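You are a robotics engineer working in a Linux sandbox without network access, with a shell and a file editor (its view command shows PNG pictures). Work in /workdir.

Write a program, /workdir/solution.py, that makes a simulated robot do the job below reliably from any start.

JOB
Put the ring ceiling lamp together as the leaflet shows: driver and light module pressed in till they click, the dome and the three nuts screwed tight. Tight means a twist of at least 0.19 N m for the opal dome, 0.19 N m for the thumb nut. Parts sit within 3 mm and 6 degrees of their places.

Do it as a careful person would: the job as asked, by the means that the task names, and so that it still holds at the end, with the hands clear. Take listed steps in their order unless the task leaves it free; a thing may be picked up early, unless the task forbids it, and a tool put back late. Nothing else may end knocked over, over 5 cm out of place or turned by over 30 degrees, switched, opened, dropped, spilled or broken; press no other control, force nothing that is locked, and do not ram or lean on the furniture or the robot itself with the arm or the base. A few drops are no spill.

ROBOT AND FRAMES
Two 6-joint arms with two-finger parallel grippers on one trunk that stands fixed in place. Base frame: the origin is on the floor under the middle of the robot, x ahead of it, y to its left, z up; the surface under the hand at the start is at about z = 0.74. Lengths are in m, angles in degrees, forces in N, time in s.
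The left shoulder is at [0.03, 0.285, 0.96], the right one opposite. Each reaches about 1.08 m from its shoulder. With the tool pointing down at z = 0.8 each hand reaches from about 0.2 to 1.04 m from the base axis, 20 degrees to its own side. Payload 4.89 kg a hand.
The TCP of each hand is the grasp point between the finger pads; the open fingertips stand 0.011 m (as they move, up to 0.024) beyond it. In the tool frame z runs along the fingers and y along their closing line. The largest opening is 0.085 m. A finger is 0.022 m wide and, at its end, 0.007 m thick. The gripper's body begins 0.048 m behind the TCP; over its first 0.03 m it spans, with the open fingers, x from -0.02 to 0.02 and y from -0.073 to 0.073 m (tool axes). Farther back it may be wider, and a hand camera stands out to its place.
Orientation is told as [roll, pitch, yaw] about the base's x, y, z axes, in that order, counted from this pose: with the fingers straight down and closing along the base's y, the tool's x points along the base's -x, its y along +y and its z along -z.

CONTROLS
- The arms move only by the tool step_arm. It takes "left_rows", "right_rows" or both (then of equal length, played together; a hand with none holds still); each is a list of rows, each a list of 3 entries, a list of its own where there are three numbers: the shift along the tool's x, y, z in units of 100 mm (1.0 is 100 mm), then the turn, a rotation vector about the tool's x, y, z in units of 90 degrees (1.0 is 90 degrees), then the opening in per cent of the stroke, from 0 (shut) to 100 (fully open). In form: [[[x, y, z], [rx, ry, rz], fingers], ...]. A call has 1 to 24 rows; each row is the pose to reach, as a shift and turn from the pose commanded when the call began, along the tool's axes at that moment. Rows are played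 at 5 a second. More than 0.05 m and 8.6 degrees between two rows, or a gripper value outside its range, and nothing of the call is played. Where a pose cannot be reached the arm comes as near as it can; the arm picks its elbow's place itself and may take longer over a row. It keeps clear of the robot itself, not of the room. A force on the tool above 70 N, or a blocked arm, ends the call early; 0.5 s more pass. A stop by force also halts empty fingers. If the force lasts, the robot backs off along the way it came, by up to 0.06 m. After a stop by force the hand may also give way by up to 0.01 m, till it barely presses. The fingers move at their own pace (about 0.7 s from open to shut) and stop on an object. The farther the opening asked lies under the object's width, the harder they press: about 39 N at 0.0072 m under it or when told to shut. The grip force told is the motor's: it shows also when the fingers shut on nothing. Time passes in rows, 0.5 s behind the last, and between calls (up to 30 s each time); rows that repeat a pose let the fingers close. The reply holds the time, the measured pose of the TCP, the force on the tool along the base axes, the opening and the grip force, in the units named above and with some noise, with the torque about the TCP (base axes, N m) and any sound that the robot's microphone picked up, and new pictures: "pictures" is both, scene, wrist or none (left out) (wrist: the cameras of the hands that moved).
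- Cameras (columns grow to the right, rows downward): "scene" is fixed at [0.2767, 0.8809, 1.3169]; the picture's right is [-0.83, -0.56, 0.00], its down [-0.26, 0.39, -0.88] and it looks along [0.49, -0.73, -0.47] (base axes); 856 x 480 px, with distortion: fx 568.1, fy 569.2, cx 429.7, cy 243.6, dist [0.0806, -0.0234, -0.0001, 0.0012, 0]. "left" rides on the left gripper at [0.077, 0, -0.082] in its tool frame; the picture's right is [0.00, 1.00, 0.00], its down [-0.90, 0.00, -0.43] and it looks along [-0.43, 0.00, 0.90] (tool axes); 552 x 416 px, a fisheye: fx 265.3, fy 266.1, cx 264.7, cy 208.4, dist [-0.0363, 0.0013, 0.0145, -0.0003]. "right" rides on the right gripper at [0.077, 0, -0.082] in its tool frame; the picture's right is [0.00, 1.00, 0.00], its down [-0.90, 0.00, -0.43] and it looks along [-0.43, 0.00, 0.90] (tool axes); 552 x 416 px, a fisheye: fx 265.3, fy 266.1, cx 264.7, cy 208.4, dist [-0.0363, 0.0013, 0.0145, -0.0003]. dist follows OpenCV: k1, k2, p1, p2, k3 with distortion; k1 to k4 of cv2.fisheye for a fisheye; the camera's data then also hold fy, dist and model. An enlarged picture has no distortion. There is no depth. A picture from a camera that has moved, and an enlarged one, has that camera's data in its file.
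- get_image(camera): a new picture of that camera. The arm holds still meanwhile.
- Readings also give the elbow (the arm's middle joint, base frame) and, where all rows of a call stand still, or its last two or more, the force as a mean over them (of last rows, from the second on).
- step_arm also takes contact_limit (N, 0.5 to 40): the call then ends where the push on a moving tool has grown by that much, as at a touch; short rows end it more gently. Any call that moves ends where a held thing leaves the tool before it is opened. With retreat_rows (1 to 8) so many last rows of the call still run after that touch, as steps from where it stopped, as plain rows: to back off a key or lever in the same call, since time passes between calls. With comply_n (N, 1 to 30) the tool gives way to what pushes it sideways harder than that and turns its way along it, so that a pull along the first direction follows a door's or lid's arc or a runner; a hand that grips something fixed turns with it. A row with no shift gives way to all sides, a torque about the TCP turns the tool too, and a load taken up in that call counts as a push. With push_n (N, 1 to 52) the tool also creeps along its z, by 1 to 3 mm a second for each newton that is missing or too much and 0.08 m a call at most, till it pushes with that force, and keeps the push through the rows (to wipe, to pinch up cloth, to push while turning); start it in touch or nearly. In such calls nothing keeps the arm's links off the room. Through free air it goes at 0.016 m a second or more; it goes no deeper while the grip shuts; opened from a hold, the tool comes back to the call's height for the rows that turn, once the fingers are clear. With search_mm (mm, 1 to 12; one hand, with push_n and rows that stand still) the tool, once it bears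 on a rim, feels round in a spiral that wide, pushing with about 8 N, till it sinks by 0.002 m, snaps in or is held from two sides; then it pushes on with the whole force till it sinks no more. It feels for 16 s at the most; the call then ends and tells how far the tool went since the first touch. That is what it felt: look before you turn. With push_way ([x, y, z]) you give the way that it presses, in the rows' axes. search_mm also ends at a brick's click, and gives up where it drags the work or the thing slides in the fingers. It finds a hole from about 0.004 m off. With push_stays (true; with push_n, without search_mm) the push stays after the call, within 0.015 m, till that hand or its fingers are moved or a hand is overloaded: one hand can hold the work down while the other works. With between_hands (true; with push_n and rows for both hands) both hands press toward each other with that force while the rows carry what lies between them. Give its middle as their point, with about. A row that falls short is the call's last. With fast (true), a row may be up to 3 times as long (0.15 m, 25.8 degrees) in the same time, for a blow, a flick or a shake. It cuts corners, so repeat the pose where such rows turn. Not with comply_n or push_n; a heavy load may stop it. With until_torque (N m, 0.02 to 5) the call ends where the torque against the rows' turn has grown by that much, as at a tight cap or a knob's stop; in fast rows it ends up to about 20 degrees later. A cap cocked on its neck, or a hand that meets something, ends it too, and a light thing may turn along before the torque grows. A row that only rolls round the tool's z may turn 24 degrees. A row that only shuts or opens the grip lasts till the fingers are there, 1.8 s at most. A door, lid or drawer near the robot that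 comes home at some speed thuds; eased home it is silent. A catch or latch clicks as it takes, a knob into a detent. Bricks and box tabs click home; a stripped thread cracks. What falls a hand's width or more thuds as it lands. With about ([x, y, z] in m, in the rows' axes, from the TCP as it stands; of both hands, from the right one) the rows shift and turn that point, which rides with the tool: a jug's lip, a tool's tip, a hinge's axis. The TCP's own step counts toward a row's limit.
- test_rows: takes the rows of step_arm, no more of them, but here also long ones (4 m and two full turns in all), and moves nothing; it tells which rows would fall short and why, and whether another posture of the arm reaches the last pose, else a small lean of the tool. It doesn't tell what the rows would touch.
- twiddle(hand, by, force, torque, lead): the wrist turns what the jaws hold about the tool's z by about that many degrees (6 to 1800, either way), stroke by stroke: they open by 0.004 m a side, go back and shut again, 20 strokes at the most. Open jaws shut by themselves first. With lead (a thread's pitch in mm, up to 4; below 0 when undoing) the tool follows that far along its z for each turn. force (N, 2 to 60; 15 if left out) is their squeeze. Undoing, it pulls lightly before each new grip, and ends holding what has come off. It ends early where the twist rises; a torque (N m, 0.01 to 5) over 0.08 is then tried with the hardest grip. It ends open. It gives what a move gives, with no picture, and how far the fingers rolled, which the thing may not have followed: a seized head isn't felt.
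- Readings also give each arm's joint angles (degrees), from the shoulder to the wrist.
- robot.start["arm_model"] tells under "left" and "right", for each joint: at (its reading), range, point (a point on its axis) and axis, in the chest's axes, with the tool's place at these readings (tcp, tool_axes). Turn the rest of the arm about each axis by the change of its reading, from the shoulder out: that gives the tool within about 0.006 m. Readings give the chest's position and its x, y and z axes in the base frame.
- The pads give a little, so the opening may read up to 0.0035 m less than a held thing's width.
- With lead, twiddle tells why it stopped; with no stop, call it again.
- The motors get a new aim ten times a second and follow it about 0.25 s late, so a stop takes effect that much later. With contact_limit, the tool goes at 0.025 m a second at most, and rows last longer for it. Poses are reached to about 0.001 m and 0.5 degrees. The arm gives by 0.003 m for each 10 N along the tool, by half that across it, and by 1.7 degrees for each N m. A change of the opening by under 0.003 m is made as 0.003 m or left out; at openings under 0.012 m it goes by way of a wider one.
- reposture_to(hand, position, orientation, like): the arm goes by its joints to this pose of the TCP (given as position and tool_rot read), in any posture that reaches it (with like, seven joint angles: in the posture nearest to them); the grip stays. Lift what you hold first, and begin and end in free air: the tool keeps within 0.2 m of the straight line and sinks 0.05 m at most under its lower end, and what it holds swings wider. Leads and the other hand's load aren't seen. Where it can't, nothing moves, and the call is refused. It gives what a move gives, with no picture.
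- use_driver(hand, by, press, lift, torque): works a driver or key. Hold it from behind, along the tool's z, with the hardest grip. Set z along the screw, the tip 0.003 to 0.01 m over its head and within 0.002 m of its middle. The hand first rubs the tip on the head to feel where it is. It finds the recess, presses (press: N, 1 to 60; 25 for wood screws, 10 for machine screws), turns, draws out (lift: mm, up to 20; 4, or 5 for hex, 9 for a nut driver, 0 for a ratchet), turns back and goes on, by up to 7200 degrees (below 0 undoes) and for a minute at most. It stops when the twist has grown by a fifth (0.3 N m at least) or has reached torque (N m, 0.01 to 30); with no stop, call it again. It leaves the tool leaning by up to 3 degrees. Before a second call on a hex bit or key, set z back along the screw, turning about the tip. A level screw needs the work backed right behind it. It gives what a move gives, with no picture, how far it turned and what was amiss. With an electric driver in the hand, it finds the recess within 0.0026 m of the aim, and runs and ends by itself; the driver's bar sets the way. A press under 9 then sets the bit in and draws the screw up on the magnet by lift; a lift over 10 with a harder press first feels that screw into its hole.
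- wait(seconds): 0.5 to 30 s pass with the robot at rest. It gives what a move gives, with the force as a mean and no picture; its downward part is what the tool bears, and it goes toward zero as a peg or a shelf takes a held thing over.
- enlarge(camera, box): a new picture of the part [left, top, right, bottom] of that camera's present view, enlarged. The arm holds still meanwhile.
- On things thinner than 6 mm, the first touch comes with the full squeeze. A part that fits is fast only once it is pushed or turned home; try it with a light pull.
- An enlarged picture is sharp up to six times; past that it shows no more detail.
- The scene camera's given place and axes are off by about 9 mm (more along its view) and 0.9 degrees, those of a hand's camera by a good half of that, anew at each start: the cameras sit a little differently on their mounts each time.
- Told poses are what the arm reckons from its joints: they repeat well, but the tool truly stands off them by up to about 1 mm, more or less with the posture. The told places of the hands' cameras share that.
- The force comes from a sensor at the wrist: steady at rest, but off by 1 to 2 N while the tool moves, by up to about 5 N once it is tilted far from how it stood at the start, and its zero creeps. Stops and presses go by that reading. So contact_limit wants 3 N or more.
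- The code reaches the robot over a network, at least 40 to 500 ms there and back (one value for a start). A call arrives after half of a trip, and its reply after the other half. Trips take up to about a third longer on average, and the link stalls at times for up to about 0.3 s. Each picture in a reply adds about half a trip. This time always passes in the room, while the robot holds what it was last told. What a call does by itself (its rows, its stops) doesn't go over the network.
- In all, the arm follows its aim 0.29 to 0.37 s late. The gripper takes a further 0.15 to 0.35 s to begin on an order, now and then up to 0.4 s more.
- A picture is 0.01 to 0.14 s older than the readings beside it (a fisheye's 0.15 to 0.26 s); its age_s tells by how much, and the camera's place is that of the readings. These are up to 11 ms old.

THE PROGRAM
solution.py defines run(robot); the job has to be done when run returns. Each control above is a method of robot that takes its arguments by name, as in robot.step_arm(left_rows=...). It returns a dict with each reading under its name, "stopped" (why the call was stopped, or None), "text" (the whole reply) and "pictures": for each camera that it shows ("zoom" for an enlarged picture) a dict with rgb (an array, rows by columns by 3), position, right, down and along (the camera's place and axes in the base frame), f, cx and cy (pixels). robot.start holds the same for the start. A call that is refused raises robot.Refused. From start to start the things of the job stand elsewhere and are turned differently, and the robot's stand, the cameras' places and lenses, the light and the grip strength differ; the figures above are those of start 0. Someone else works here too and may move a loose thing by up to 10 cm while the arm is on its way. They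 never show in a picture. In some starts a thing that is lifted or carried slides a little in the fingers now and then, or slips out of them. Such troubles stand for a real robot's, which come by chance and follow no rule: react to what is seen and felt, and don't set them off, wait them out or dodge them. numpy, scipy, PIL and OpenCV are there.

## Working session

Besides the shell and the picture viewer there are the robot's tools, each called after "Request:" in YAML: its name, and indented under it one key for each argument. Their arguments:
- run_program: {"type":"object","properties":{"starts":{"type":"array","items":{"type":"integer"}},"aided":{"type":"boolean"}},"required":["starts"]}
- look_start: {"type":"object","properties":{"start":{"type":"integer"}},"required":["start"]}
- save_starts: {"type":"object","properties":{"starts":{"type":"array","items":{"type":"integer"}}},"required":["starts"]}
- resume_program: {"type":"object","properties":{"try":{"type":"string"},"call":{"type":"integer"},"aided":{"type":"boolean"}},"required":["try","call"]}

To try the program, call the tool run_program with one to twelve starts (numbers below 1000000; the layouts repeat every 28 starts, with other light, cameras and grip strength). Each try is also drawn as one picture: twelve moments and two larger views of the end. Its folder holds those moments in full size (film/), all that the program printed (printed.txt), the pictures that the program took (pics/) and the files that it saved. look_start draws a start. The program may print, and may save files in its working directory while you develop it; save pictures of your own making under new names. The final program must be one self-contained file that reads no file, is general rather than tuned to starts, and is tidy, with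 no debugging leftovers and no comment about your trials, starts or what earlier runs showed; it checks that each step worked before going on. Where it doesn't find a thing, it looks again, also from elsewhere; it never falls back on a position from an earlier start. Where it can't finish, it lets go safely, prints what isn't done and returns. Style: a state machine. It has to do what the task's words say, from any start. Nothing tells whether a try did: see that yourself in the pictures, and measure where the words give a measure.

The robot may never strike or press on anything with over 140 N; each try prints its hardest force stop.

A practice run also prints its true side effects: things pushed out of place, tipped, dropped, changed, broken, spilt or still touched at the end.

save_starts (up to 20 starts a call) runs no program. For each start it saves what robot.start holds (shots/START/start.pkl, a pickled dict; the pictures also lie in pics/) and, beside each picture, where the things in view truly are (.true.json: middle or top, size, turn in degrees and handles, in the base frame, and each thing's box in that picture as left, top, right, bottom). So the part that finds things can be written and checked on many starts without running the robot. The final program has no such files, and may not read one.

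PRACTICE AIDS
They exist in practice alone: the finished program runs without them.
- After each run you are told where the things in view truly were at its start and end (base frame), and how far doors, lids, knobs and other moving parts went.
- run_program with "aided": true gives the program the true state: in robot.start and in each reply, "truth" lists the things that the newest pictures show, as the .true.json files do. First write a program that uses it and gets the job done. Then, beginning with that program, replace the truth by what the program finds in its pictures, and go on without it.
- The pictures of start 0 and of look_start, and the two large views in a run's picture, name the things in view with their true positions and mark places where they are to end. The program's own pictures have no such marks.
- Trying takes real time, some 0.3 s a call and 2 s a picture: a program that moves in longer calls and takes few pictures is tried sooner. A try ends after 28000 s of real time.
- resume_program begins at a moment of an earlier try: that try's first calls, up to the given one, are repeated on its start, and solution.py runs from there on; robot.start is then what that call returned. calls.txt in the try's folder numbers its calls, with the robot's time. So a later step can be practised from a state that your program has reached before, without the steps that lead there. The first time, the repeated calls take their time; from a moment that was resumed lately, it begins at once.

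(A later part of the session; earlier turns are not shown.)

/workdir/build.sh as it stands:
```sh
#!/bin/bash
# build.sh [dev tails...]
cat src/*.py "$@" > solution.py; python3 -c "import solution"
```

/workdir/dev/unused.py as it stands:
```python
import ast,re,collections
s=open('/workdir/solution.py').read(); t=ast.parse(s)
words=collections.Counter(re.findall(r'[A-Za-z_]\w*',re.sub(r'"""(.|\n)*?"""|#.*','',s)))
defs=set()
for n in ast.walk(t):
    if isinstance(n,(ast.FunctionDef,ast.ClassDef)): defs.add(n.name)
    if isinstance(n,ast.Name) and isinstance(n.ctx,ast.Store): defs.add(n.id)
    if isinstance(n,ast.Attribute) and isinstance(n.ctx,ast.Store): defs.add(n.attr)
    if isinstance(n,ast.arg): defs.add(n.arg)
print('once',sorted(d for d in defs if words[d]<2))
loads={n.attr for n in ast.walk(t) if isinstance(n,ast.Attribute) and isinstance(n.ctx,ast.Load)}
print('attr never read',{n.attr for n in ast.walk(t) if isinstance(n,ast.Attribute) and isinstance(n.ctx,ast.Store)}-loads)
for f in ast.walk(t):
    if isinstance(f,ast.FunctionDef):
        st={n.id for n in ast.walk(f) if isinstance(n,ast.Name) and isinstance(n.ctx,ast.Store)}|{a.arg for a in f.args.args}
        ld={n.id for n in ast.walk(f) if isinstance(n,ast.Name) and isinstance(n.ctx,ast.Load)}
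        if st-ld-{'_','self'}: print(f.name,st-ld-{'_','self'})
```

```bash
cd /workdir; cat src/c_view.py
```

```text
# ---------------------------------------------------------------------------------------------
# Pictures, and laying a shape over them
# ---------------------------------------------------------------------------------------------

def fingertip(opening):
    """How far the fingertips stand beyond the TCP."""
    return float(np.sqrt(0.0575 ** 2 - (opening / 2 - 0.0054) ** 2) - 0.0332)


def gripper_boxes(opening):
    """The gripper as boxes (lowest corner, highest corner) in the tool frame, fingers first."""
    tip, pad = fingertip(opening), opening / 2
    half = [((-0.011, pad, tip - 0.008), (0.011, pad + 0.008, tip)),
            ((-0.011, pad, tip - 0.038), (0.011, pad + 0.015, tip - 0.007)),
            ((-0.020, pad + 0.002, tip - 0.046), (0.020, pad + 0.017, tip - 0.036)),
            ((-0.020, 0.6 * pad, tip - 0.064), (0.020, pad + 0.034, tip - 0.044)),
            ((-0.020, 0.3 * pad, tip - 0.082), (0.020, 0.6 * pad + 0.051, tip - 0.064)),
            ((-0.020, 0.0, -0.105), (0.020, 0.074, tip - 0.082))]
    boxes = half + [((a[0], -b[1], a[2]), (b[0], -a[1], b[2])) for a, b in half]
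    return np.array(boxes + [((-0.020, -0.030, -0.105), (0.020, 0.030, -0.048)),
                             ((-0.057, -0.040, -0.160), (0.040, 0.040, -0.082)),
                             ((0.040, -0.016, -0.127), (0.104, 0.016, -0.081))])


def behind_boxes(points, eye, boxes):
    rays = (eye - points + 1e-12)[:, None]
    a, b = (boxes[:, 0] - points[:, None]) / rays, (boxes[:, 1] - points[:, None]) / rays
    return (np.maximum(np.minimum(a, b).max(2), 0) < np.minimum(np.maximum(a, b).min(2), 1)).any(1)


def behind_tubes(points, eye, tubes, grow):
    """Which points upright tubes (centre, inner and outer radius, foot, top) hide from the eye."""
    rays = eye - points + 1e-12
    hidden = np.zeros(len(points), bool)
    for centre, inner, outer, low, high in tubes:
        ends = (np.array([[low - grow], [high + grow]]) - points[:, 2]) / rays[:, 2]
        enter, leave = np.maximum(ends.min(0), 0), np.minimum(ends.max(0), 1)
        a = (points - centre + rays * enter[:, None])[:, :2]
        run = (rays * (leave - enter)[:, None])[:, :2]
        t = np.clip(-np.sum(a * run, 1) / (np.sum(run * run, 1) + 1e-18), 0, 1)
        nearest = np.linalg.norm(a + run * t[:, None], axis=1)
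        farthest = np.maximum(np.linalg.norm(a, axis=1), np.linalg.norm(a + run, axis=1))
        hidden |= (leave > enter) & (nearest < outer + grow) & (farthest > inner - grow)
    return hidden


def suits(grey, brass, hue, channel, sign):
    """How strongly these steps of brightness, yellowness and hue speak for an edge of the given kind."""
    plain = np.where(channel == BRASS, brass, grey)
    return np.where(channel == ANY, np.hypot(grey, 2.5 * hue), np.where(sign == 0, np.abs(plain), plain * sign))


class View:
    """A picture of a hand's camera, with the tool's pose and opening at that moment."""

    def __init__(self, picture, tool_position, opening, mount):
        axes = np.c_[picture["right"], picture["down"], picture["along"]]
        self.tool = Pose(tool_position, Rotation.from_matrix(axes @ CAMERA_AXES.T).as_matrix())
        self.camera = self.tool @ mount
        self.opening = opening
        self.focal = np.array([picture["f"], picture.get("fy", picture["f"])])
        self.centre = np.array([picture["cx"], picture["cy"]])
        self.fisheye = np.array(picture["dist"]) if picture.get("model") == "fisheye" else None
        self.rgb = np.asarray(picture["rgb"], np.float32)
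        self.size = np.array(self.rgb.shape[1::-1])
        grey = self.rgb.mean(2)
        logs = np.log(cv2.GaussianBlur(self.rgb, (0, 0), 0.7) + 25)
        self.channels = [np.log(grey + 25), (self.rgb[..., :2].mean(2) - self.rgb[..., 2]) / 100,
                         logs[..., :2].mean(2) - logs[..., 2]]
        self.cache = {}

    def project(self, points):
        local = self.camera.into(points)
        if self.fisheye is None:
            return local[..., :2] / np.maximum(local[..., 2:], 1e-3) * self.focal + self.centre
        off = np.linalg.norm(local[..., :2], axis=-1, keepdims=True) + 1e-12
        angle = np.arctan2(off, local[..., 2:])
        bent = angle * np.polyval(np.r_[self.fisheye[::-1], 1], angle ** 2)
        return local[..., :2] * bent / off * self.focal + self.centre

    def on_level(self, pixels, z):
        """Where the rays of these pixels meet the level z."""
        flat = (np.asarray(pixels, float) - self.centre) / self.focal
        if self.fisheye is not None:
            angle = bent = np.linalg.norm(flat, axis=-1, keepdims=True) + 1e-12
            for _ in range(8):
                angle = bent / np.polyval(np.r_[self.fisheye[::-1], 1], angle ** 2)
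            flat = flat * np.tan(np.minimum(angle, 1.5)) / bent
        rays = np.concatenate([flat, np.ones_like(flat[..., :1])], -1) @ self.camera.R.T
        return self.camera.p + rays * (z - self.camera.p[2]) / np.minimum(rays[..., 2:], -1e-6)

    def shows(self, points, others=()):
        """Which points lie in the picture, hidden neither by the gripper nor by other things."""
        pixels = self.project(points)
        seen = np.all((pixels > 4) & (pixels < self.size - 5), 1)
        seen &= unit(self.camera.into(points))[:, 2] > np.cos(np.radians(57))
        boxes = gripper_boxes(self.opening)[:-1] + np.array([[-0.001], [0.001]])
        seen &= ~behind_boxes(self.tool.into(points), self.tool.into(self.camera.p), boxes)
        for shape, pose in others:
            seen &= ~behind_tubes(pose.into(points), pose.into(self.camera.p), shape.tubes, 0.0008)
        return seen

    def edges(self, shape, pose, others=()):
        """The shape's visible edge points, their normals across the line of sight, and their kinds."""
        eye = pose.into(self.camera.p)
        rows = shape.edges(eye)
        rows = rows[~behind_tubes(rows[:, :3], eye, shape.blinds, -0.0004)]
        rows = rows[self.shows(pose.out(rows[:, :3]), others)]
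        normals = unit(np.cross(rows[:, 3:6], rows[:, :3] - eye))
        normals *= np.sign(np.sum(normals * rows[:, 6:9], 1))[:, None]
        return pose.out(rows[:, :3]), normals @ pose.R.T, rows[:, 9:]

    def slopes(self, pixels, kinds, blur):
        """How well each place along the rows of pixels (half a pixel apart) suits its kind of edge."""
        x, y = pixels[..., 0].astype(np.float32), pixels[..., 1].astype(np.float32)
        grey, brass, hue = (ndimage.gaussian_filter1d(
            cv2.remap(channel, x, y, cv2.INTER_LINEAR, borderMode=cv2.BORDER_REPLICATE),
            2 * blur, axis=1, order=1) * 5 * blur for channel in self.channels)
        return suits(grey, brass, hue, kinds[:, :1], kinds[:, 1:2])

    def gradients(self, blur):
        blur = round(2 * blur + 0.4) / 2
        if blur not in self.cache:
            smooth = [cv2.GaussianBlur(channel, (0, 0), blur) for channel in self.channels]
            self.cache[blur] = [np.dstack(np.gradient(channel)[::-1]) * np.float32(2.5 * blur) for channel in smooth]
        return self.cache[blur]

    def match(self, shape, pose, others, window):
        """Seeks the picture's edge within `window` of each of the shape's edge points.

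        Gives the points, their normals, how far along these the edges lie, the size of a pixel
        there, and whether an edge was found.
        """
        points, normals, kinds = self.edges(shape, pose, others)
        if not len(points):
            return points, normals, np.zeros(0), np.zeros(0), np.zeros(0, bool)
        pixel = 1e-4 / np.linalg.norm(self.project(points + 1e-4 * normals) - self.project(points), axis=1)
        span = np.maximum(window, 2 * pixel)
        reach = int(np.max(2 * span / pixel)) + 7
        offsets = np.arange(-reach, reach + 1) * pixel[:, None] / 2
        slope = self.slopes(self.project(points[:, None] + offsets[..., None] * normals[:, None]), kinds, 0.9)
        peaks = (slope >= np.roll(slope, 1, 1)) & (slope > np.roll(slope, -1, 1)) & (np.abs(offsets) < span[:, None])
        merit = np.where(peaks, np.maximum(slope, 0) * (1 - 0.7 * (offsets / span[:, None]) ** 2), 0)
        rows, best = np.arange(len(points)), np.clip(merit.argmax(1), 1, 2 * reach - 1)
        before, top, after = (slope[rows, best + k] for k in (-1, 0, 1))
        shift = offsets[rows, best] + pixel * (before - after) / np.minimum(4 * (before - 2 * top + after), -1e-9)
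        return points, normals, shift, pixel, merit[rows, best] > 0.035


def robust_weights(shift, pixel, found, window):
    noise = np.hypot(0.35 * pixel, 0.00008)
    return found / noise ** 2 / (1 + (shift / np.maximum(2 * noise, window / 2.5)) ** 2) ** 2


class Fit:
    """A shape's pose as the pictures show it, and the share of its edges that lie where they should."""

    def __init__(self, shape, pose, share, count):
        self.shape, self.pose, self.share, self.count = shape, pose, share, count


def best_fit(fits):
    return max(fits, key=lambda found: found.share)


NARROW = (0.003, 0.002, 0.0015, 0.001, 0.0007)     # how far from the shape an edge is sought, round by round
WIDE = (0.005, 0.004) + NARROW


def fit(views, shape, pose, play, others=(), frame=None, windows=NARROW):
    """Moves the shape until its edges lie on those of the pictures.

    `play` tells how far it may be from `pose`: three shifts and three turns along the axes of `frame`.
    """
    frame = np.eye(3) if frame is None else frame
    stiffness = 1 / np.r_[play[:3], np.radians(play[3:])] ** 2
    moved = np.zeros(6)
    for window in windows:
        matches = [view.match(shape, pose, others, window) for view in views]
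        points, normals, shift, pixel, found = (np.concatenate(column) for column in zip(*matches))
        levers = np.c_[normals @ frame, np.cross(points - pose.p, normals) @ frame]
        step = np.zeros(6)
        for _ in range(4):
            weights = robust_weights(shift - levers @ step, pixel, found, window) / 8
            normal = levers.T @ (levers * weights[:, None]) + np.diag(stiffness)
            step = np.linalg.solve(normal, levers.T @ (weights * shift) - stiffness * moved)
        moved += step
        pose = Pose(pose.p + frame @ step[:3], turn(np.degrees(frame @ step[3:])) @ pose.R)
    good = found & (np.abs(shift - levers @ step) < np.maximum(0.9 * pixel, 0.0004))
    return Fit(shape, pose, good.sum() / max(len(good), 12), len(good))


def agreement(view, shape, pose, shifts, others=(), keyed=False, blur=0.0012):
    """For each shift of the shape, how well the picture's edges follow its own, from 0 to 1."""
    points, normals, kinds = view.edges(shape, pose, others)
    if keyed:
        points, normals, kinds = (column[kinds[:, 2] > 0] for column in (points, normals, kinds))
    if len(points) < 6:
        return np.zeros(len(shifts))
    pixels = view.project(points + shifts[:, None]).astype(np.float32)
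    across = view.project(points + 1e-4 * normals) - view.project(points)
    gradients = view.gradients(np.clip(blur * 1e4 * np.median(np.linalg.norm(across, axis=1)), 0.8, 6))
    grey, brass, hue = (np.sum(cv2.remap(gradient, pixels, None, cv2.INTER_LINEAR) * unit(across), -1)
                        for gradient in gradients)
    return np.clip(suits(grey, brass, hue, kinds[:, 0], kinds[:, 1]) / 0.3, -0.3, 1).mean(1)


def sweep(views, shape, poses, shifts, others=(), blur=0.0012, count=1):
    """Of all the poses, each shifted in all these ways, the `count` at different places that suit the pictures best."""
    scores = np.array([sum(agreement(view, shape, pose, shifts, others, blur=blur) for view in views)
                       for pose in poses])
    chosen = []
    while len(chosen) < count and np.isfinite(scores.max()):
        pose, shift = np.unravel_index(scores.argmax(), scores.shape)
        chosen.append(poses[pose].shifted(shifts[shift]))
        scores[:, np.linalg.norm(shifts - shifts[shift], axis=1) < 2 * blur] = -np.inf
    return chosen


def best_turn(view, shape, pose, others=()):
    """The shape turned about its axis so that its keyed edges suit the picture best."""
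    def best_of(poses, blur):
        return max(poses, key=lambda turned: agreement(view, shape, turned, np.zeros((1, 3)), others, True, blur)[0])

    pose = best_of([pose @ Pose(R=spin(angle)) for angle in np.arange(0.0, shape.period, 2.0)], 0.0015)
    return best_of([pose @ Pose(R=spin(angle)) for angle in np.arange(-2.0, 2.1, 0.5)], 0.001)


def spot(view, shape, pose, reach, others=(), turned=True, rise=0.0003):
    """The fit of a shape that stands within `reach` of the pose, maybe `turned` in any way about its axis."""
    def turns():
        period = shape.period if turned and not shape.wheel else 0.0
        return [pose.turned(angle * UP) for angle in np.arange(0.0, max(period, 1.0), 7.5)]

    if reach > 0.02:
        pose, reach = sweep([view], shape, turns(), lattice(reach, 0.003), others, 0.003)[0], 0.006
    poses = sweep([view], shape, turns(), lattice(reach, 0.0012), others, count=1 if shape.wheel else 6)
    if turned and shape.wheel:
        poses = [best_turn(view, shape, pose, others) for pose in poses]
    play = [0.003, 0.003, rise, 300 * rise, 300 * rise, 3.0]
    return best_fit(fit([view], shape, pose, play, others) for pose in poses)


def spot_askew(views, shape, place, reach, others):
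    """The fit of a wheel that has fallen near this place on the table, and may lean or lie on something."""
    poses = [Pose(place + rise * UP) for rise in (0.0, 0.015, 0.03, STUD_TOP)]
    poses += [Pose(place + shape.radius * np.sin(np.radians(tilt)) * UP, turn(tilt * heading(way)))
              for tilt in range(4, 25, 4) for way in range(0, 360, 20)]
    play, rim = [0.01] * 3 + [5.0] * 3, Rim(shape)
    pose = best_fit(fit(views, rim, pose, play, others, windows=(0.01, 0.01, 0.01, 0.007, 0.007) + WIDE)
                    for pose in sweep(views, rim, poses, lattice(reach, 0.006), blur=0.003, count=8)).pose
    return best_fit(fit(views, shape, best_turn(view, shape, pose, others), play, others) for view in views)


def clip_turn(view, pose, others=()):
    """The canopy's pose, or that a third of a turn either way if the picture plainly shows its clip there."""
    def score(angle):
        return agreement(view, Clip(), pose.turned(angle * UP), MIDDLE[None], others, blur=0.0006)[0]

    return pose.turned(max((0.0, 120.0, -120.0), key=lambda angle: score(angle) - 0.2 * bool(angle)) * UP)


def mismarked(view, found):
    """Whether the fit has the part's marked face where a blank one shows, or the other way round."""
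    part, pose = found.shape.part, found.pose @ found.shape.frame
    side = unit(pose.into(view.camera.p))[2]

    def shade(points, channel):
        pixels = view.project(pose.out(points + part.height * (side > 0) * UP))
        return ndimage.map_coordinates(view.channels[channel], pixels.T[::-1], order=1, mode="nearest")

    return bool(part.marked) and abs(side) > 0.3 and part.bears_mark(shade) != (side * part.marked > 0)


def identify(view, shapes, place, reach, others):
    """The best fit at a place among these parts, be they upright or tipped over."""
    fits = [spot(view, shape, Pose(place), reach, others)
            for shape in shapes + [shape for shape in TIPPED if shape.part in shapes]]
    fits += [spot(view, found.shape, found.pose.turned(180.0 * UP), 0.0024, others, turned=False)
             for found in fits if found.shape in ON_SIDE]
    return max(fits, key=lambda found: found.share + 0.06 * (found.shape in shapes) - 0.3 * mismarked(view, found))


def spot_held(view, shape, held):
    """The fit of a gripped part, which may have slid between the pads or tipped about their line."""
    tool = view.tool
    play, windows = [0.002, 0.001, 0.002, 1.0, 1.5, 1.5], NARROW
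    if shape.wheel:
        play, windows = [0.002, 0.002, 0.006, 3.0, 3.0, 1.5], WIDE
    pads = tool.out([0.0, 0.0, fingertip(view.opening) - PAD])
    angles = np.arange(-21.0, 22.0, 1.5 if shape.wheel else 3.0)
    poses = [(tool @ held).turned(angle * tool.R[:, 1], pads) for angle in angles]
    slid = sweep([view], shape, poses, lattice(0.0144, 0.0012, tool.R.T[::2]))[0]
    kept, slid = (fit([view], shape, pose, play, frame=tool.R, windows=windows) for pose in (tool @ held, slid))
    return slid if slid.share > kept.share + 0.05 else kept


def first_sight(view, shape, pose, mount):
    """Tries places of the camera along its view; gives the one from which the thing fits best, and that fit."""
    tries = []
    for depth in np.arange(-0.03, 0.031, 0.006):
        view.camera = view.tool @ mount @ Pose(depth * UP)
        tries.append((mount @ Pose(depth * UP), spot(view, shape, pose, 0.04, rise=0.001)))
    return max(tries, key=lambda tried: tried[1].share)


def calibrate(views, shape, pose, mount):
    """Finds where the camera sits on the hand, from views of one thing taken with the hand turned differently.

    Gives the camera's pose in the tool frame and the thing's fit.
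    """
    stiffness = 1 / np.r_[[0.008] * 3, np.radians([0.8] * 3), 0.02, 0.02, 0.0001, np.radians([0.1, 0.1, 5.0])] ** 2
    poses = []
    for view in views:
        view.camera = view.tool @ mount
        seen = spot(view, shape, pose, 0.04, turned=False).pose
        poses.append(fit([view], shape, seen, [0.006, 0.006, 0.012, 1, 1, 3], windows=WIDE).pose)
    moved = np.zeros(12)
    for window in (0.001, 0.002, 0.001, 0.0007):
        rows = []
        for view, seen in zip(views, poses):
            points, normals, shift, pixel, found = view.match(shape, seen, (), min(window, 0.001))
            own = seen.into(points)
            rows.append((own, view.camera.into(points + normals * shift[:, None]), normals @ view.camera.R, pixel,
                         robust_weights(shift, pixel, found, 0.001)))
        for _ in range(4):
            normal, pull = np.diag(stiffness), -stiffness * moved
            for view, (own, edge, normals, pixel, weights) in zip(views, rows):
                camera = view.tool @ mount
                points, outward = pose.out(own), normals @ camera.R.T
                shift = np.sum((edge - camera.into(points)) * normals, 1)
                levers = np.c_[-normals, -np.cross(edge, normals), outward, np.cross(points - pose.p, outward)]
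                normal = normal + levers.T @ (levers * weights[:, None]) / 8
                pull = pull + levers.T @ (weights * shift) / 8
            step = np.linalg.solve(normal, pull)
            moved += step
            mount = mount @ Pose(step[:3], turn(np.degrees(step[3:6])))
            pose = Pose(pose.p + step[6:9], turn(np.degrees(step[9:])) @ pose.R)
        poses = [pose] * len(views)
        for view in views:
            view.camera = view.tool @ mount
    return mount, fit(views, shape, pose, [0.001] * 3 + [0.01, 0.01, 1], windows=(0.001, 0.0007))
```

```bash
cd /workdir; cat src/d_find.py
```

```text
# ---------------------------------------------------------------------------------------------
# Finding things on the table
# ---------------------------------------------------------------------------------------------

CELL = 0.0025
GRID = np.dstack(np.meshgrid(np.arange(0.2, 1.3, CELL), np.arange(-0.8, 0.9, CELL), [0.0], indexing="ij"))


def cells_of(points):
    """The grid's (column, row) of these points, as OpenCV draws them."""
    return ((np.asarray(points)[..., :2] - GRID[0, 0, :2]) / CELL)[..., ::-1]


def hull_mask(points):
    hull = cv2.convexHull(np.round(16 * cells_of(points)).astype(np.int32))
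    return cv2.fillConvexPoly(np.zeros(GRID.shape[:2], np.uint8), hull, 1, shift=4) > 0


def ring_mean(mask, inner, outer):
    """For each cell, the mask's mean over a ring around it."""
    line_up = np.arange(-int(outer / CELL), int(outer / CELL) + 1) * CELL
    radius = np.hypot(line_up[:, None], line_up)
    kernel = ((radius >= inner) & (radius <= outer)).astype(np.float32)
    return cv2.filter2D(mask.astype(np.float32), -1, kernel / kernel.sum(), borderType=cv2.BORDER_CONSTANT)


class Thing:
    """A part on the table. Its shape and turn are a guess until a close look has made them `sure`."""

    def __init__(self, shape, pose, quality, sure=False):
        self.shape, self.pose, self.quality, self.sure = shape, pose, quality, sure
        self.failed_looks = 0

    def __iter__(self):
        return iter((self.shape, self.pose))

    def may_be(self, shape):
        if self.sure or self.shape.wheel or shape.wheel:
            return self.shape.part is shape
        return self.shape.colour == shape.colour

    def is_at(self, other):
        """Whether this sighting and the other are of the same thing."""
        if self.shape.wheel or other.shape.wheel:
            return self.shape is other.shape
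        return self.shape.colour == other.shape.colour and apart(self.pose.p, other.pose.p) < 0.015 + self.shape.radius


class Chart:
    """A picture as a map of the table: which cells are in sight, and which dark, brass, white or bare."""

    def __init__(self, view, table):
        self.view, self.table, self.level = view, table, table + 0.012
        coarse = np.dstack(np.meshgrid(np.arange(1.5, view.size[0], 4), np.arange(1.5, view.size[1], 4)))
        clear = view.shows(view.on_level(coarse, self.level).reshape(-1, 3)).reshape(coarse.shape[:2])
        clear = cv2.resize(ndimage.binary_erosion(clear).astype(np.float32), tuple(view.size.tolist()))
        logs = np.log(cv2.GaussianBlur(view.rgb, (0, 0), 0.9) + 8)
        grey, hue = logs.mean(2), logs[..., :2].mean(2) - logs[..., 2]
        grey -= np.percentile(grey[clear > 0.5], 70)
        hue -= np.percentile(hue[(clear > 0.5) & (np.abs(grey) < 0.25)], 62)
        pixels = view.project(GRID + self.level * UP).astype(np.float32)
        clear, grey, hue = (cv2.remap(image, pixels, None, cv2.INTER_LINEAR) for image in (clear, grey, hue))
        self.seen = clear > 0.5
        self.brass = self.seen & (hue > 0.3)
        self.dark = self.seen & (grey < -0.62) & ~self.brass
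        plain = self.seen & ~self.dark & ~self.brass & (hue > -0.032)
        grey -= ring_mean(grey * plain, 0.0, 0.06) / np.maximum(ring_mean(plain, 0.0, 0.06), 0.05)
        self.bare = plain & (grey < 0.17)
        self.white = self.seen & ~(self.dark | self.brass | self.bare)
        self.open = ndimage.binary_opening(self.bare, iterations=3)
        wide = ndimage.binary_erosion(self.bare, iterations=6)
        self.top = hull_mask(GRID[wide]) if wide.any() else wide

    def cast(self, points, z=None):
        """The points as the camera sees them against the level z, which is the chart's own if left out."""
        eye = self.view.camera.p
        return eye + (points - eye) * ((z or self.level) - eye[2]) / (points[..., 2:] - eye[2])

    def shadow(self, shape, pose, count=None):
        """The cells that the thing's tubes cover."""
        mask = np.zeros(GRID.shape[:2], bool)
        for centre, inner, outer, low, high in shape.tubes[:count]:
            ends = [self.cast(pose.out(centre + lathe([(inner, z)], 24))) for z in (low, high)]
            hole = hull_mask(ends[0]) & hull_mask(ends[1]) if inner > 0.03 else False
            body = hull_mask(self.cast(pose.out(centre + lathe([(outer, low), (outer, high)], 24))))
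            mask |= body & np.logical_not(hole)
        return mask

    def lacks(self, thing):
        """Whether the table is plainly bare where the thing should be."""
        radius = thing.shape.radius - 0.006 if thing.shape.wheel else 0.004
        cells = cells_of(self.cast(thing.pose.out(lathe([(radius, thing.shape.face)], 24))))
        filled = ndimage.binary_dilation(~self.bare, iterations=3 if thing.sure else 7)
        return np.mean(ndimage.map_coordinates(~filled, cells.T[::-1], order=0)) > 0.4

    def wheel(self, shape, free):
        """The canopy, the plate or a ring, if the free cells show it."""
        eye = self.view.camera.p
        radius = shape.radius * (eye[2] - self.level) / (eye[2] - self.table - shape.face)

        def share(mask, inner, outer):
            return ring_mean(mask & free, inner, outer) / np.maximum(ring_mean(self.seen & free, inner, outer), 0.6)

        rim = share(~self.bare & self.seen, radius - 0.009, radius - 0.003)
        around = share(self.bare, radius + 0.016, radius + 0.024)
        if shape is PLATE:
            inside = np.minimum(share(self.dark, 0.045, 0.075), 3 * share(self.brass, 0.0, 0.035))
        elif shape is CANOPY:
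            inside = share(~self.bare & self.seen, 0.0, 0.075) - 8 * share(self.brass, 0.0, 0.05)
        else:
            inside = share(self.bare, radius - 0.05, radius - 0.03) + 0.25
        dark = share(self.dark, radius - 0.012, radius)
        score = np.minimum(np.minimum(rim, inside), np.minimum(around + 0.3, dark + 0.45)) + 0.3 * (rim + around + dark)
        if np.max(score * self.top) < 1.35:
            return []
        best = np.unravel_index(np.argmax(score * self.top), score.shape)
        place = self.cast(GRID[best] + self.level * UP, self.table + shape.face) - shape.face * UP
        return [Thing(shape, Pose(place), score[best] - np.linalg.norm(place - eye))]

    def blobs(self, shapes, free):
        """The small things among the free cells, each with the shape whose outline suits it best."""
        sheet = ring_mean(ring_mean(self.open, 0.0, 0.042) < 0.02, 0.0, 0.046) > 1e-4
        free = free & self.top
        spotted = self.brass & (ring_mean(self.white, 0.0, 0.02) > 0.3)
        white = ndimage.binary_fill_holes(ndimage.binary_closing((self.white | spotted) & free, iterations=2))
        white = ndimage.binary_opening(white, iterations=3) & free
        joined = ndimage.binary_dilation(white & sheet, iterations=2)
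        white &= ~sheet
        things = []
        for colour, mask in ((GREY, white), (BRASS, self.brass & free & ~white)):
            labels, count = ndimage.label(mask)
            for label in range(1, count + 1):
                blob = labels == label
                if not (0.0006, 0.00015)[colour] < blob.sum() * CELL ** 2 < 0.008:
                    continue
                border = ndimage.binary_dilation(blob, iterations=5) & ~ndimage.binary_dilation(blob, iterations=2)
                if self.bare[border].mean() > 0.5 and self.open[border].mean() > 0.25:
                    guesses = [self.outline(shape, angle, blob) for shape in shapes if shape.colour == colour
                               for angle in (range(0, 180, 15) if shape is DRIVER else [0])]
                    for thing in sorted(guesses, key=lambda guess: guess.quality)[-1:]:
                        thing.quality -= 0.5 * joined[blob].any()
                        things.append(thing)
        return things

    def outline(self, shape, angle, blob):
        """The shape put where the blob is; its quality tells how well the two cover each other."""
        middle = GRID[blob].mean(0)
        pose = Pose(middle + self.table * UP, spin(angle))
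        for _ in range(2):
            mask = hull_mask(self.cast(pose.out(shape.cloud)))
            pose = pose.shifted(middle - GRID[mask].mean(0)) if mask.any() else pose
        mask = hull_mask(self.cast(pose.out(shape.cloud)))
        spotted = shape.colour == GREY and self.brass[blob].any()
        cover = np.sum(mask & blob) / np.sum(mask | blob) - 2.5 * np.sum(blob & ~mask) / np.sum(blob)
        cover -= 0.3 * (spotted != (shape is MODULE))
        return Thing(shape, pose, cover - np.linalg.norm(pose.p - self.view.camera.p))

    def strays(self, shape, lamp):
        """What lies loose in the lamp and has this shape's colour; the chart's table is the lamp's floor."""
        inside = np.linalg.norm((GRID - lamp.pose.p)[..., :2], axis=2) < CANOPY.radius
        inside[inside] = self.view.shows(GRID[inside] + self.level * UP, [lamp])
        labels, count = ndimage.label(ring_mean(inside & (self.white, self.brass)[shape.colour], 0.0, 0.008) > 0.5)
        return [Thing(shape, Pose(GRID[labels == label + 1].mean(0) + self.table * UP), 0.0) for label in range(count)]

    def things(self, shapes, known=()):
        """The things of these shapes that the chart shows, besides the known ones."""
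        free = np.ones(GRID.shape[:2], bool)
        for shape, pose in known:
            free &= ~ndimage.binary_dilation(self.shadow(shape, pose), iterations=2)
        wheels = [thing for shape in shapes if shape.wheel for thing in self.wheel(shape, free)]
        for shape, pose in wheels:
            free &= ~ndimage.binary_dilation(self.shadow(shape, pose, 1), iterations=3)
        return wheels + self.blobs([shape for shape in shapes if not shape.wheel], free)
```

```bash
cd /workdir; ./build.sh; python3 dev/unused.py | tail -8; awk 'length>120' solution.py | wc -l; wc -l solution.py; python3 -c "import solution"; grep -nE "open\(|pickle|truth|print\(" solution.py; cp solution.py v/final_c.py
```

```text
once ['__iter__', '__matmul__', 'align', 'choose', 'draw_lamp', 'finish', 'give_up', 'inspect', 'look', 'pick', 'press', 'put_down', 'recover', 'regrip', 'release', 'search', 'survey', 'tighten']
attr never read set()
pinches {'final'}
edges {'eye'}
pinches {'final'}
0
2128 solution.py
1562:            print("Not done:", ", ".join(step.shape.name for step in STEPS[self.done:]))
```

Request:
run_program:
  starts: [26,27,1008,1009,1010,1011,1012,1013,1014,1015,1016,1017]
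  aided: false

```text
start 26: the program ran to its end; ended at 1376 s after 744 calls; force stops 0; side effects: none; picture: runs/047_start26/film.png
truly, at the start (base frame, m): lamp canopy middle [0.741, 0.009, 0.796], turned -88.0 degrees; cover plate middle [0.9, 0.249, 0.748], turned -90.0 degrees; small light ring middle [0.809, 0.417, 0.754], turned -76.0 degrees; large light ring middle [0.689, -0.322, 0.754], turned 77.0 degrees; spacer sleeve middle [0.658, 0.246, 0.753], turned -156.0 degrees; spacer sleeve middle [0.62, 0.13, 0.753], turned -27.0 degrees; spacer sleeve middle [0.524, 0.234, 0.753], turned -80.0 degrees; lamp driver middle [0.592, -0.038, 0.75], turned 19.0 degrees; light module middle [0.568, 0.076, 0.752], turned 157.0 degrees; opal dome middle [0.944, -0.036, 0.76], turned 129.0 degrees; thumb nut middle [0.498, 0.04, 0.749], turned -147.0 degrees; thumb nut middle [0.708, 0.228, 0.749], turned 126.0 degrees; thumb nut middle [0.908, 0.08, 0.749], turned -111.0 degrees
truly, at the end (base frame, m): lamp canopy middle [0.741, 0.009, 0.796], turned -89.0 degrees; cover plate middle [0.741, 0.008, 0.776], turned -89.0 degrees; small light ring middle [0.741, 0.01, 0.786], turned -89.0 degrees; large light ring middle [0.742, 0.009, 0.834], turned 31.0 degrees; spacer sleeve middle [0.706, 0.065, 0.807], turned 145.0 degrees; spacer sleeve middle [0.808, 0.011, 0.807], turned -21.0 degrees; spacer sleeve middle [0.71, -0.049, 0.807], turned -18.0 degrees; opal dome middle [0.741, 0.009, 0.793], turned 97.0 degrees; thumb nut middle [0.71, -0.049, 0.851], turned -18.0 degrees; thumb nut middle [0.707, 0.066, 0.851], turned -125.0 degrees; thumb nut middle [0.807, 0.011, 0.851], turned 6.0 degrees

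start 27: the program ran to its end; ended at 1899 s after 1057 calls; force stops 0; side effects: none; picture: runs/047_start27/film.png
truly, at the start (base frame, m): lamp canopy middle [0.794, 0.139, 0.796], turned -87.0 degrees; cover plate middle [0.966, 0.366, 0.748], turned -82.0 degrees; small light ring middle [0.619, 0.544, 0.754], turned 82.0 degrees; large light ring middle [0.821, -0.201, 0.754], turned 101.0 degrees; spacer sleeve middle [0.783, 0.469, 0.753], turned -5.0 degrees; spacer sleeve middle [0.672, 0.239, 0.753], turned 11.0 degrees; spacer sleeve middle [0.65, 0.085, 0.753], turned 139.0 degrees; lamp driver middle [0.619, 0.171, 0.75], turned -160.0 degrees; light module middle [0.57, 0.062, 0.752], turned 52.0 degrees; opal dome middle [0.952, 0.081, 0.76], turned 105.0 degrees; thumb nut middle [0.922, 0.149, 0.749], turned -76.0 degrees; thumb nut middle [0.791, 0.012, 0.749], turned -15.0 degrees; thumb nut middle [0.886, -0.002, 0.749], turned -71.0 degrees
truly, at the end (base frame, m): lamp canopy middle [0.793, 0.139, 0.796], turned -87.0 degrees; cover plate middle [0.794, 0.138, 0.776], turned -88.0 degrees; small light ring middle [0.794, 0.139, 0.786], turned 33.0 degrees; large light ring middle [0.793, 0.139, 0.834], turned 153.0 degrees; spacer sleeve middle [0.758, 0.195, 0.807], turned -79.0 degrees; spacer sleeve middle [0.86, 0.142, 0.807], turned 27.0 degrees; spacer sleeve middle [0.764, 0.08, 0.807], turned -143.0 degrees; opal dome middle [0.794, 0.139, 0.793], turned 79.0 degrees; thumb nut middle [0.859, 0.143, 0.851], turned 178.0 degrees; thumb nut middle [0.763, 0.081, 0.851], turned 118.0 degrees; thumb nut middle [0.758, 0.195, 0.851], turned -17.0 degrees

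start 1008: the program ran to its end; ended at 1603 s after 863 calls; force stops 0; side effects: none; picture: runs/047_start1008/film.png
truly, at the start (base frame, m): lamp canopy middle [0.858, 0.103, 0.796], turned -90.0 degrees; cover plate middle [1.029, 0.33, 0.748], turned -92.0 degrees; small light ring middle [0.761, 0.463, 0.754], turned -18.0 degrees; large light ring middle [0.888, -0.315, 0.754], turned -59.0 degrees; spacer sleeve middle [0.875, 0.309, 0.753], turned -87.0 degrees; spacer sleeve middle [0.702, 0.079, 0.753], turned 159.0 degrees; spacer sleeve middle [0.628, 0.109, 0.753], turned -168.0 degrees; lamp driver middle [0.625, 0.191, 0.75], turned -15.0 degrees; light module middle [0.826, -0.041, 0.752], turned 120.0 degrees; opal dome middle [1.035, -0.047, 0.76], turned -82.0 degrees; thumb nut middle [0.626, -0.026, 0.749], turned -127.0 degrees; thumb nut middle [0.816, -0.105, 0.749], turned 85.0 degrees; thumb nut middle [0.67, 0.035, 0.749], turned 85.0 degrees
truly, at the end (base frame, m): lamp canopy middle [0.839, 0.134, 0.796], turned -76.0 degrees; cover plate middle [0.839, 0.133, 0.776], turned -77.0 degrees; small light ring middle [0.838, 0.134, 0.786], turned -77.0 degrees; large light ring middle [0.839, 0.133, 0.834], turned 43.0 degrees; spacer sleeve middle [0.819, 0.071, 0.807], turned -175.0 degrees; spacer sleeve middle [0.903, 0.15, 0.807], turned 158.0 degrees; spacer sleeve middle [0.792, 0.182, 0.807], turned 154.0 degrees; opal dome middle [0.839, 0.134, 0.793], turned -40.0 degrees; thumb nut middle [0.82, 0.071, 0.851], turned -6.0 degrees; thumb nut middle [0.903, 0.149, 0.851], turned -142.0 degrees; thumb nut middle [0.793, 0.182, 0.851], turned 178.0 degrees

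start 1009: the program ran to its end; ended at 1427 s after 869 calls; force stops 0; side effects: none; picture: runs/047_start1009/film.png
truly, at the start (base frame, m): lamp canopy middle [0.693, 0.139, 0.796], turned -91.0 degrees; cover plate middle [0.843, 0.368, 0.748], turned -88.0 degrees; small light ring middle [0.703, 0.579, 0.754], turned 90.0 degrees; large light ring middle [0.695, -0.274, 0.754], turned -158.0 degrees; spacer sleeve middle [0.906, 0.244, 0.753], turned 91.0 degrees; spacer sleeve middle [0.657, 0.292, 0.753], turned -136.0 degrees; spacer sleeve middle [0.604, 0.278, 0.753], turned 23.0 degrees; lamp driver middle [0.547, 0.068, 0.75], turned 69.0 degrees; light module middle [0.729, 0.006, 0.752], turned 86.0 degrees; opal dome middle [0.875, 0.068, 0.76], turned -80.0 degrees; thumb nut middle [0.598, -0.004, 0.749], turned -26.0 degrees; thumb nut middle [0.854, 0.138, 0.749], turned 100.0 degrees; thumb nut middle [0.764, -0.067, 0.749], turned 158.0 degrees
truly, at the end (base frame, m): lamp canopy middle [0.692, 0.139, 0.796], turned -91.0 degrees; cover plate middle [0.692, 0.138, 0.776], turned -92.0 degrees; small light ring middle [0.692, 0.14, 0.786], turned 29.0 degrees; large light ring middle [0.692, 0.139, 0.834], turned -91.0 degrees; spacer sleeve middle [0.658, 0.082, 0.807], turned 65.0 degrees; spacer sleeve middle [0.661, 0.197, 0.807], turned -136.0 degrees; spacer sleeve middle [0.758, 0.138, 0.807], turned 52.0 degrees; opal dome middle [0.692, 0.139, 0.793], turned -112.0 degrees; thumb nut middle [0.66, 0.197, 0.851], turned 21.0 degrees; thumb nut middle [0.758, 0.138, 0.851], turned -141.0 degrees; thumb nut middle [0.658, 0.082, 0.851], turned -81.0 degrees

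start 1010: the program ran to its end; ended at 1672 s after 1005 calls; force stops 0; side effects: none; picture: runs/047_start1010/film.png
truly, at the start (base frame, m): lamp canopy middle [0.87, 0.104, 0.796], turned -89.0 degrees; cover plate middle [0.878, 0.306, 0.748], turned -94.0 degrees; small light ring middle [0.738, 0.551, 0.754], turned -17.0 degrees; large light ring middle [0.911, -0.251, 0.754], turned -94.0 degrees; spacer sleeve middle [0.751, 0.194, 0.753], turned 173.0 degrees; spacer sleeve middle [0.706, 0.312, 0.753], turned 22.0 degrees; spacer sleeve middle [0.645, 0.099, 0.753], turned 19.0 degrees; lamp driver middle [0.726, -0.071, 0.75], turned -172.0 degrees; light module middle [0.716, 0.032, 0.752], turned -158.0 degrees; opal dome middle [0.997, -0.038, 0.76], turned -156.0 degrees; thumb nut middle [0.826, -0.019, 0.749], turned -113.0 degrees; thumb nut middle [0.652, -0.121, 0.749], turned 24.0 degrees; thumb nut middle [0.743, 0.108, 0.749], turned 138.0 degrees
truly, at the end (base frame, m): lamp canopy middle [0.842, 0.138, 0.796], turned -66.0 degrees; cover plate middle [0.842, 0.137, 0.776], turned -67.0 degrees; small light ring middle [0.842, 0.139, 0.786], turned -67.0 degrees; large light ring middle [0.842, 0.138, 0.834], turned 174.0 degrees; spacer sleeve middle [0.835, 0.072, 0.807], turned 94.0 degrees; spacer sleeve middle [0.788, 0.178, 0.807], turned -14.0 degrees; spacer sleeve middle [0.902, 0.165, 0.807], turned 57.0 degrees; opal dome middle [0.841, 0.138, 0.793], turned -162.0 degrees; thumb nut middle [0.834, 0.073, 0.851], turned 46.0 degrees; thumb nut middle [0.789, 0.177, 0.851], turned -178.0 degrees; thumb nut middle [0.902, 0.165, 0.851], turned -91.0 degrees

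start 1011: the program ran to its end; ended at 1285 s after 711 calls; force stops 0; side effects: none; picture: runs/047_start1011/film.png
truly, at the start (base frame, m): lamp canopy middle [0.677, 0.142, 0.796], turned -86.0 degrees; cover plate middle [0.847, 0.341, 0.748], turned -93.0 degrees; small light ring middle [0.595, 0.546, 0.754], turned -67.0 degrees; large light ring middle [0.717, -0.311, 0.754], turned 168.0 degrees; spacer sleeve middle [0.509, 0.385, 0.753], turned 99.0 degrees; spacer sleeve middle [0.622, -0.05, 0.753], turned -118.0 degrees; spacer sleeve middle [0.667, 0.281, 0.753], turned 61.0 degrees; lamp driver middle [0.498, 0.289, 0.75], turned 139.0 degrees; light module middle [0.843, 0.183, 0.752], turned -4.0 degrees; opal dome middle [0.833, -0.022, 0.76], turned -125.0 degrees; thumb nut middle [0.606, 0.341, 0.749], turned 164.0 degrees; thumb nut middle [0.899, 0.167, 0.749], turned -149.0 degrees; thumb nut middle [0.908, -0.033, 0.749], turned 117.0 degrees
truly, at the end (base frame, m): lamp canopy middle [0.677, 0.142, 0.796], turned -86.0 degrees; cover plate middle [0.677, 0.141, 0.776], turned -87.0 degrees; small light ring middle [0.676, 0.143, 0.786], turned -86.0 degrees; large light ring middle [0.676, 0.143, 0.834], turned 154.0 degrees; spacer sleeve middle [0.742, 0.147, 0.807], turned 88.0 degrees; spacer sleeve middle [0.648, 0.083, 0.807], turned -9.0 degrees; spacer sleeve middle [0.639, 0.197, 0.807], turned 95.0 degrees; opal dome middle [0.677, 0.142, 0.793], turned -152.0 degrees; thumb nut middle [0.648, 0.083, 0.851], turned -27.0 degrees; thumb nut middle [0.64, 0.197, 0.851], turned -3.0 degrees; thumb nut middle [0.743, 0.147, 0.851], turned -112.0 degrees

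start 1012: the program ran to its end; ended at 1453 s after 880 calls; force stops 0; side effects: none; picture: runs/047_start1012/film.png
truly, at the start (base frame, m): lamp canopy middle [0.804, 0.052, 0.796], turned -96.0 degrees; cover plate middle [0.95, 0.253, 0.748], turned -86.0 degrees; small light ring middle [0.671, 0.432, 0.754], turned -64.0 degrees; large light ring middle [0.707, -0.365, 0.754], turned -53.0 degrees; spacer sleeve middle [0.673, 0.142, 0.753], turned 113.0 degrees; spacer sleeve middle [0.833, 0.29, 0.753], turned 76.0 degrees; spacer sleeve middle [0.881, 0.451, 0.753], turned 20.0 degrees; lamp driver middle [0.788, 0.231, 0.75], turned 30.0 degrees; light module middle [0.612, -0.021, 0.752], turned 164.0 degrees; opal dome middle [0.857, -0.109, 0.76], turned 7.0 degrees; thumb nut middle [0.588, 0.043, 0.749], turned -56.0 degrees; thumb nut middle [0.683, -0.086, 0.749], turned 94.0 degrees; thumb nut middle [0.977, 0.093, 0.749], turned -19.0 degrees
truly, at the end (base frame, m): lamp canopy middle [0.801, 0.063, 0.796], turned -93.0 degrees; cover plate middle [0.801, 0.062, 0.776], turned -94.0 degrees; small light ring middle [0.801, 0.063, 0.786], turned -93.0 degrees; large light ring middle [0.801, 0.063, 0.834], turned 27.0 degrees; spacer sleeve middle [0.867, 0.059, 0.807], turned 110.0 degrees; spacer sleeve middle [0.771, 0.122, 0.807], turned 12.0 degrees; spacer sleeve middle [0.764, 0.007, 0.807], turned 62.0 degrees; opal dome middle [0.801, 0.063, 0.793], turned -25.0 degrees; thumb nut middle [0.765, 0.007, 0.851], turned 46.0 degrees; thumb nut middle [0.771, 0.122, 0.851], turned 150.0 degrees; thumb nut middle [0.867, 0.059, 0.851], turned 78.0 degrees

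start 1013: the program ran to its end; ended at 1716 s after 890 calls; force stops 0; side effects: none; picture: runs/047_start1013/film.png
truly, at the start (base frame, m): lamp canopy middle [0.784, 0.029, 0.796], turned -93.0 degrees; cover plate middle [0.934, 0.255, 0.748], turned -97.0 degrees; small light ring middle [0.843, 0.395, 0.754], turned -103.0 degrees; large light ring middle [0.832, -0.356, 0.754], turned 35.0 degrees; spacer sleeve middle [0.643, -0.085, 0.753], turned 85.0 degrees; spacer sleeve middle [0.584, -0.021, 0.753], turned 116.0 degrees; spacer sleeve middle [0.835, -0.089, 0.753], turned -65.0 degrees; lamp driver middle [0.737, 0.159, 0.75], turned -5.0 degrees; light module middle [0.577, -0.079, 0.752], turned -25.0 degrees; opal dome middle [0.951, 0.057, 0.76], turned 43.0 degrees; thumb nut middle [0.799, -0.135, 0.749], turned 77.0 degrees; thumb nut middle [0.954, -0.136, 0.749], turned 23.0 degrees; thumb nut middle [0.904, -0.082, 0.749], turned 165.0 degrees
truly, at the end (base frame, m): lamp canopy middle [0.785, 0.029, 0.796], turned -94.0 degrees; cover plate middle [0.785, 0.028, 0.776], turned -95.0 degrees; small light ring middle [0.785, 0.03, 0.786], turned -94.0 degrees; large light ring middle [0.786, 0.029, 0.834], turned 146.0 degrees; spacer sleeve middle [0.756, 0.089, 0.807], turned 47.0 degrees; spacer sleeve middle [0.748, -0.026, 0.807], turned -158.0 degrees; spacer sleeve middle [0.851, 0.025, 0.807], turned -28.0 degrees; opal dome middle [0.785, 0.029, 0.793], turned 13.0 degrees; thumb nut middle [0.756, 0.089, 0.851], turned -120.0 degrees; thumb nut middle [0.748, -0.025, 0.851], turned 161.0 degrees; thumb nut middle [0.851, 0.025, 0.851], turned -50.0 degrees

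start 1014: the program ran to its end; ended at 1338 s after 711 calls; force stops 0; side effects: none; picture: runs/047_start1014/film.png
truly, at the start (base frame, m): lamp canopy middle [0.747, 0.167, 0.796], turned 3.0 degrees; cover plate middle [0.847, 0.373, 0.748], turned -90.0 degrees; small light ring middle [0.715, 0.621, 0.754], turned -1.0 degrees; large light ring middle [0.683, -0.194, 0.754], turned 174.0 degrees; spacer sleeve middle [0.574, 0.345, 0.753], turned -125.0 degrees; spacer sleeve middle [0.615, 0.405, 0.753], turned 23.0 degrees; spacer sleeve middle [0.874, 0.228, 0.753], turned 89.0 degrees; lamp driver middle [0.594, 0.104, 0.75], turned -159.0 degrees; light module middle [0.616, 0.184, 0.752], turned -77.0 degrees; opal dome middle [0.893, 0.119, 0.76], turned -28.0 degrees; thumb nut middle [0.531, 0.283, 0.749], turned -78.0 degrees; thumb nut middle [0.701, -0.011, 0.749], turned -95.0 degrees; thumb nut middle [0.654, 0.013, 0.749], turned -58.0 degrees
truly, at the end (base frame, m): lamp canopy middle [0.747, 0.166, 0.796], turned 2.0 degrees; cover plate middle [0.747, 0.165, 0.776], turned -118.0 degrees; small light ring middle [0.747, 0.167, 0.786], turned 2.0 degrees; large light ring middle [0.747, 0.166, 0.834], turned -118.0 degrees; spacer sleeve middle [0.806, 0.135, 0.807], turned -152.0 degrees; spacer sleeve middle [0.692, 0.131, 0.807], turned 41.0 degrees; spacer sleeve middle [0.745, 0.232, 0.807], turned -21.0 degrees; opal dome middle [0.747, 0.166, 0.793], turned -131.0 degrees; thumb nut middle [0.806, 0.136, 0.851], turned 32.0 degrees; thumb nut middle [0.692, 0.131, 0.851], turned -11.0 degrees; thumb nut middle [0.744, 0.232, 0.851], turned 20.0 degrees

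start 1015: the program ran to its end; ended at 1554 s after 825 calls; force stops 0; side effects: none; picture: runs/047_start1015/film.png
truly, at the start (base frame, m): lamp canopy middle [0.766, 0.113, 0.796], turned -87.0 degrees; cover plate middle [0.892, 0.475, 0.748], turned 23.0 degrees; small light ring middle [0.656, 0.388, 0.754], turned -95.0 degrees; large light ring middle [0.734, -0.302, 0.754], turned 98.0 degrees; spacer sleeve middle [0.581, 0.209, 0.753], turned 44.0 degrees; spacer sleeve middle [0.573, 0.16, 0.753], turned 17.0 degrees; spacer sleeve middle [0.825, -0.014, 0.753], turned -69.0 degrees; lamp driver middle [0.657, -0.068, 0.75], turned 82.0 degrees; light module middle [0.896, -0.047, 0.752], turned -88.0 degrees; opal dome middle [0.941, 0.031, 0.76], turned -114.0 degrees; thumb nut middle [0.952, -0.049, 0.749], turned 139.0 degrees; thumb nut middle [0.931, -0.153, 0.749], turned 93.0 degrees; thumb nut middle [0.536, 0.064, 0.749], turned 167.0 degrees
truly, at the end (base frame, m): lamp canopy middle [0.766, 0.113, 0.796], turned -87.0 degrees; cover plate middle [0.767, 0.113, 0.776], turned 32.0 degrees; small light ring middle [0.766, 0.112, 0.786], turned -87.0 degrees; large light ring middle [0.766, 0.112, 0.834], turned 153.0 degrees; spacer sleeve middle [0.73, 0.169, 0.807], turned 55.0 degrees; spacer sleeve middle [0.736, 0.053, 0.807], turned 94.0 degrees; spacer sleeve middle [0.832, 0.116, 0.807], turned -8.0 degrees; opal dome middle [0.766, 0.113, 0.793], turned -169.0 degrees; thumb nut middle [0.832, 0.116, 0.851], turned -36.0 degrees; thumb nut middle [0.73, 0.168, 0.851], turned -105.0 degrees; thumb nut middle [0.736, 0.054, 0.851], turned -55.0 degrees

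start 1016: the program ran to its end; ended at 1282 s after 807 calls; force stops 0; side effects: none; picture: runs/047_start1016/film.png
truly, at the start (base frame, m): lamp canopy middle [0.749, 0.16, 0.796], turned -89.0 degrees; cover plate middle [0.879, 0.36, 0.748], turned -80.0 degrees; small light ring middle [0.593, 0.538, 0.754], turned -102.0 degrees; large light ring middle [0.744, -0.227, 0.754], turned 93.0 degrees; spacer sleeve middle [0.555, 0.248, 0.753], turned -49.0 degrees; spacer sleeve middle [0.657, 0.368, 0.753], turned -43.0 degrees; spacer sleeve middle [0.722, 0.364, 0.753], turned -106.0 degrees; lamp driver middle [0.526, 0.11, 0.75], turned 35.0 degrees; light module middle [0.65, -0.041, 0.752], turned -89.0 degrees; opal dome middle [0.92, 0.18, 0.76], turned 178.0 degrees; thumb nut middle [0.938, 0.022, 0.749], turned -98.0 degrees; thumb nut middle [0.592, 0.203, 0.749], turned -4.0 degrees; thumb nut middle [0.608, 0.067, 0.749], turned -20.0 degrees
truly, at the end (base frame, m): lamp canopy middle [0.749, 0.159, 0.796], turned -89.0 degrees; cover plate middle [0.749, 0.158, 0.776], turned -90.0 degrees; small light ring middle [0.749, 0.159, 0.786], turned 151.0 degrees; large light ring middle [0.75, 0.159, 0.834], turned 151.0 degrees; spacer sleeve middle [0.816, 0.16, 0.807], turned -32.0 degrees; spacer sleeve middle [0.715, 0.215, 0.807], turned -103.0 degrees; spacer sleeve middle [0.718, 0.101, 0.807], turned -52.0 degrees; opal dome middle [0.749, 0.159, 0.793], turned 120.0 degrees; thumb nut middle [0.815, 0.16, 0.851], turned -61.0 degrees; thumb nut middle [0.718, 0.101, 0.851], turned 108.0 degrees; thumb nut middle [0.715, 0.215, 0.851], turned 77.0 degrees

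start 1017: the program ran to its end; ended at 1440 s after 815 calls; force stops 0; side effects: none; picture: runs/047_start1017/film.png
truly, at the start (base frame, m): lamp canopy middle [0.76, 0.041, 0.796], turned -87.0 degrees; cover plate middle [0.907, 0.29, 0.748], turned -77.0 degrees; small light ring middle [0.588, 0.41, 0.754], turned 149.0 degrees; large light ring middle [0.799, -0.336, 0.754], turned 9.0 degrees; spacer sleeve middle [0.637, 0.018, 0.753], turned -103.0 degrees; spacer sleeve middle [0.573, 0.012, 0.753], turned 12.0 degrees; spacer sleeve middle [0.733, -0.092, 0.753], turned -157.0 degrees; lamp driver middle [0.554, 0.173, 0.75], turned 150.0 degrees; light module middle [0.647, -0.096, 0.752], turned -162.0 degrees; opal dome middle [0.947, -0.105, 0.76], turned -32.0 degrees; thumb nut middle [0.884, -0.027, 0.749], turned 146.0 degrees; thumb nut middle [0.578, -0.152, 0.749], turned 59.0 degrees; thumb nut middle [0.67, 0.173, 0.749], turned -134.0 degrees
truly, at the end (base frame, m): lamp canopy middle [0.76, 0.041, 0.796], turned -88.0 degrees; cover plate middle [0.76, 0.04, 0.776], turned -88.0 degrees; small light ring middle [0.76, 0.041, 0.786], turned 32.0 degrees; large light ring middle [0.76, 0.041, 0.834], turned 32.0 degrees; spacer sleeve middle [0.827, 0.043, 0.807], turned -66.0 degrees; spacer sleeve middle [0.729, -0.018, 0.807], turned 104.0 degrees; spacer sleeve middle [0.725, 0.097, 0.807], turned -94.0 degrees; opal dome middle [0.76, 0.041, 0.793], turned -60.0 degrees; thumb nut middle [0.826, 0.044, 0.851], turned -37.0 degrees; thumb nut middle [0.73, -0.018, 0.851], turned -171.0 degrees; thumb nut middle [0.725, 0.096, 0.851], turned -20.0 degrees
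```

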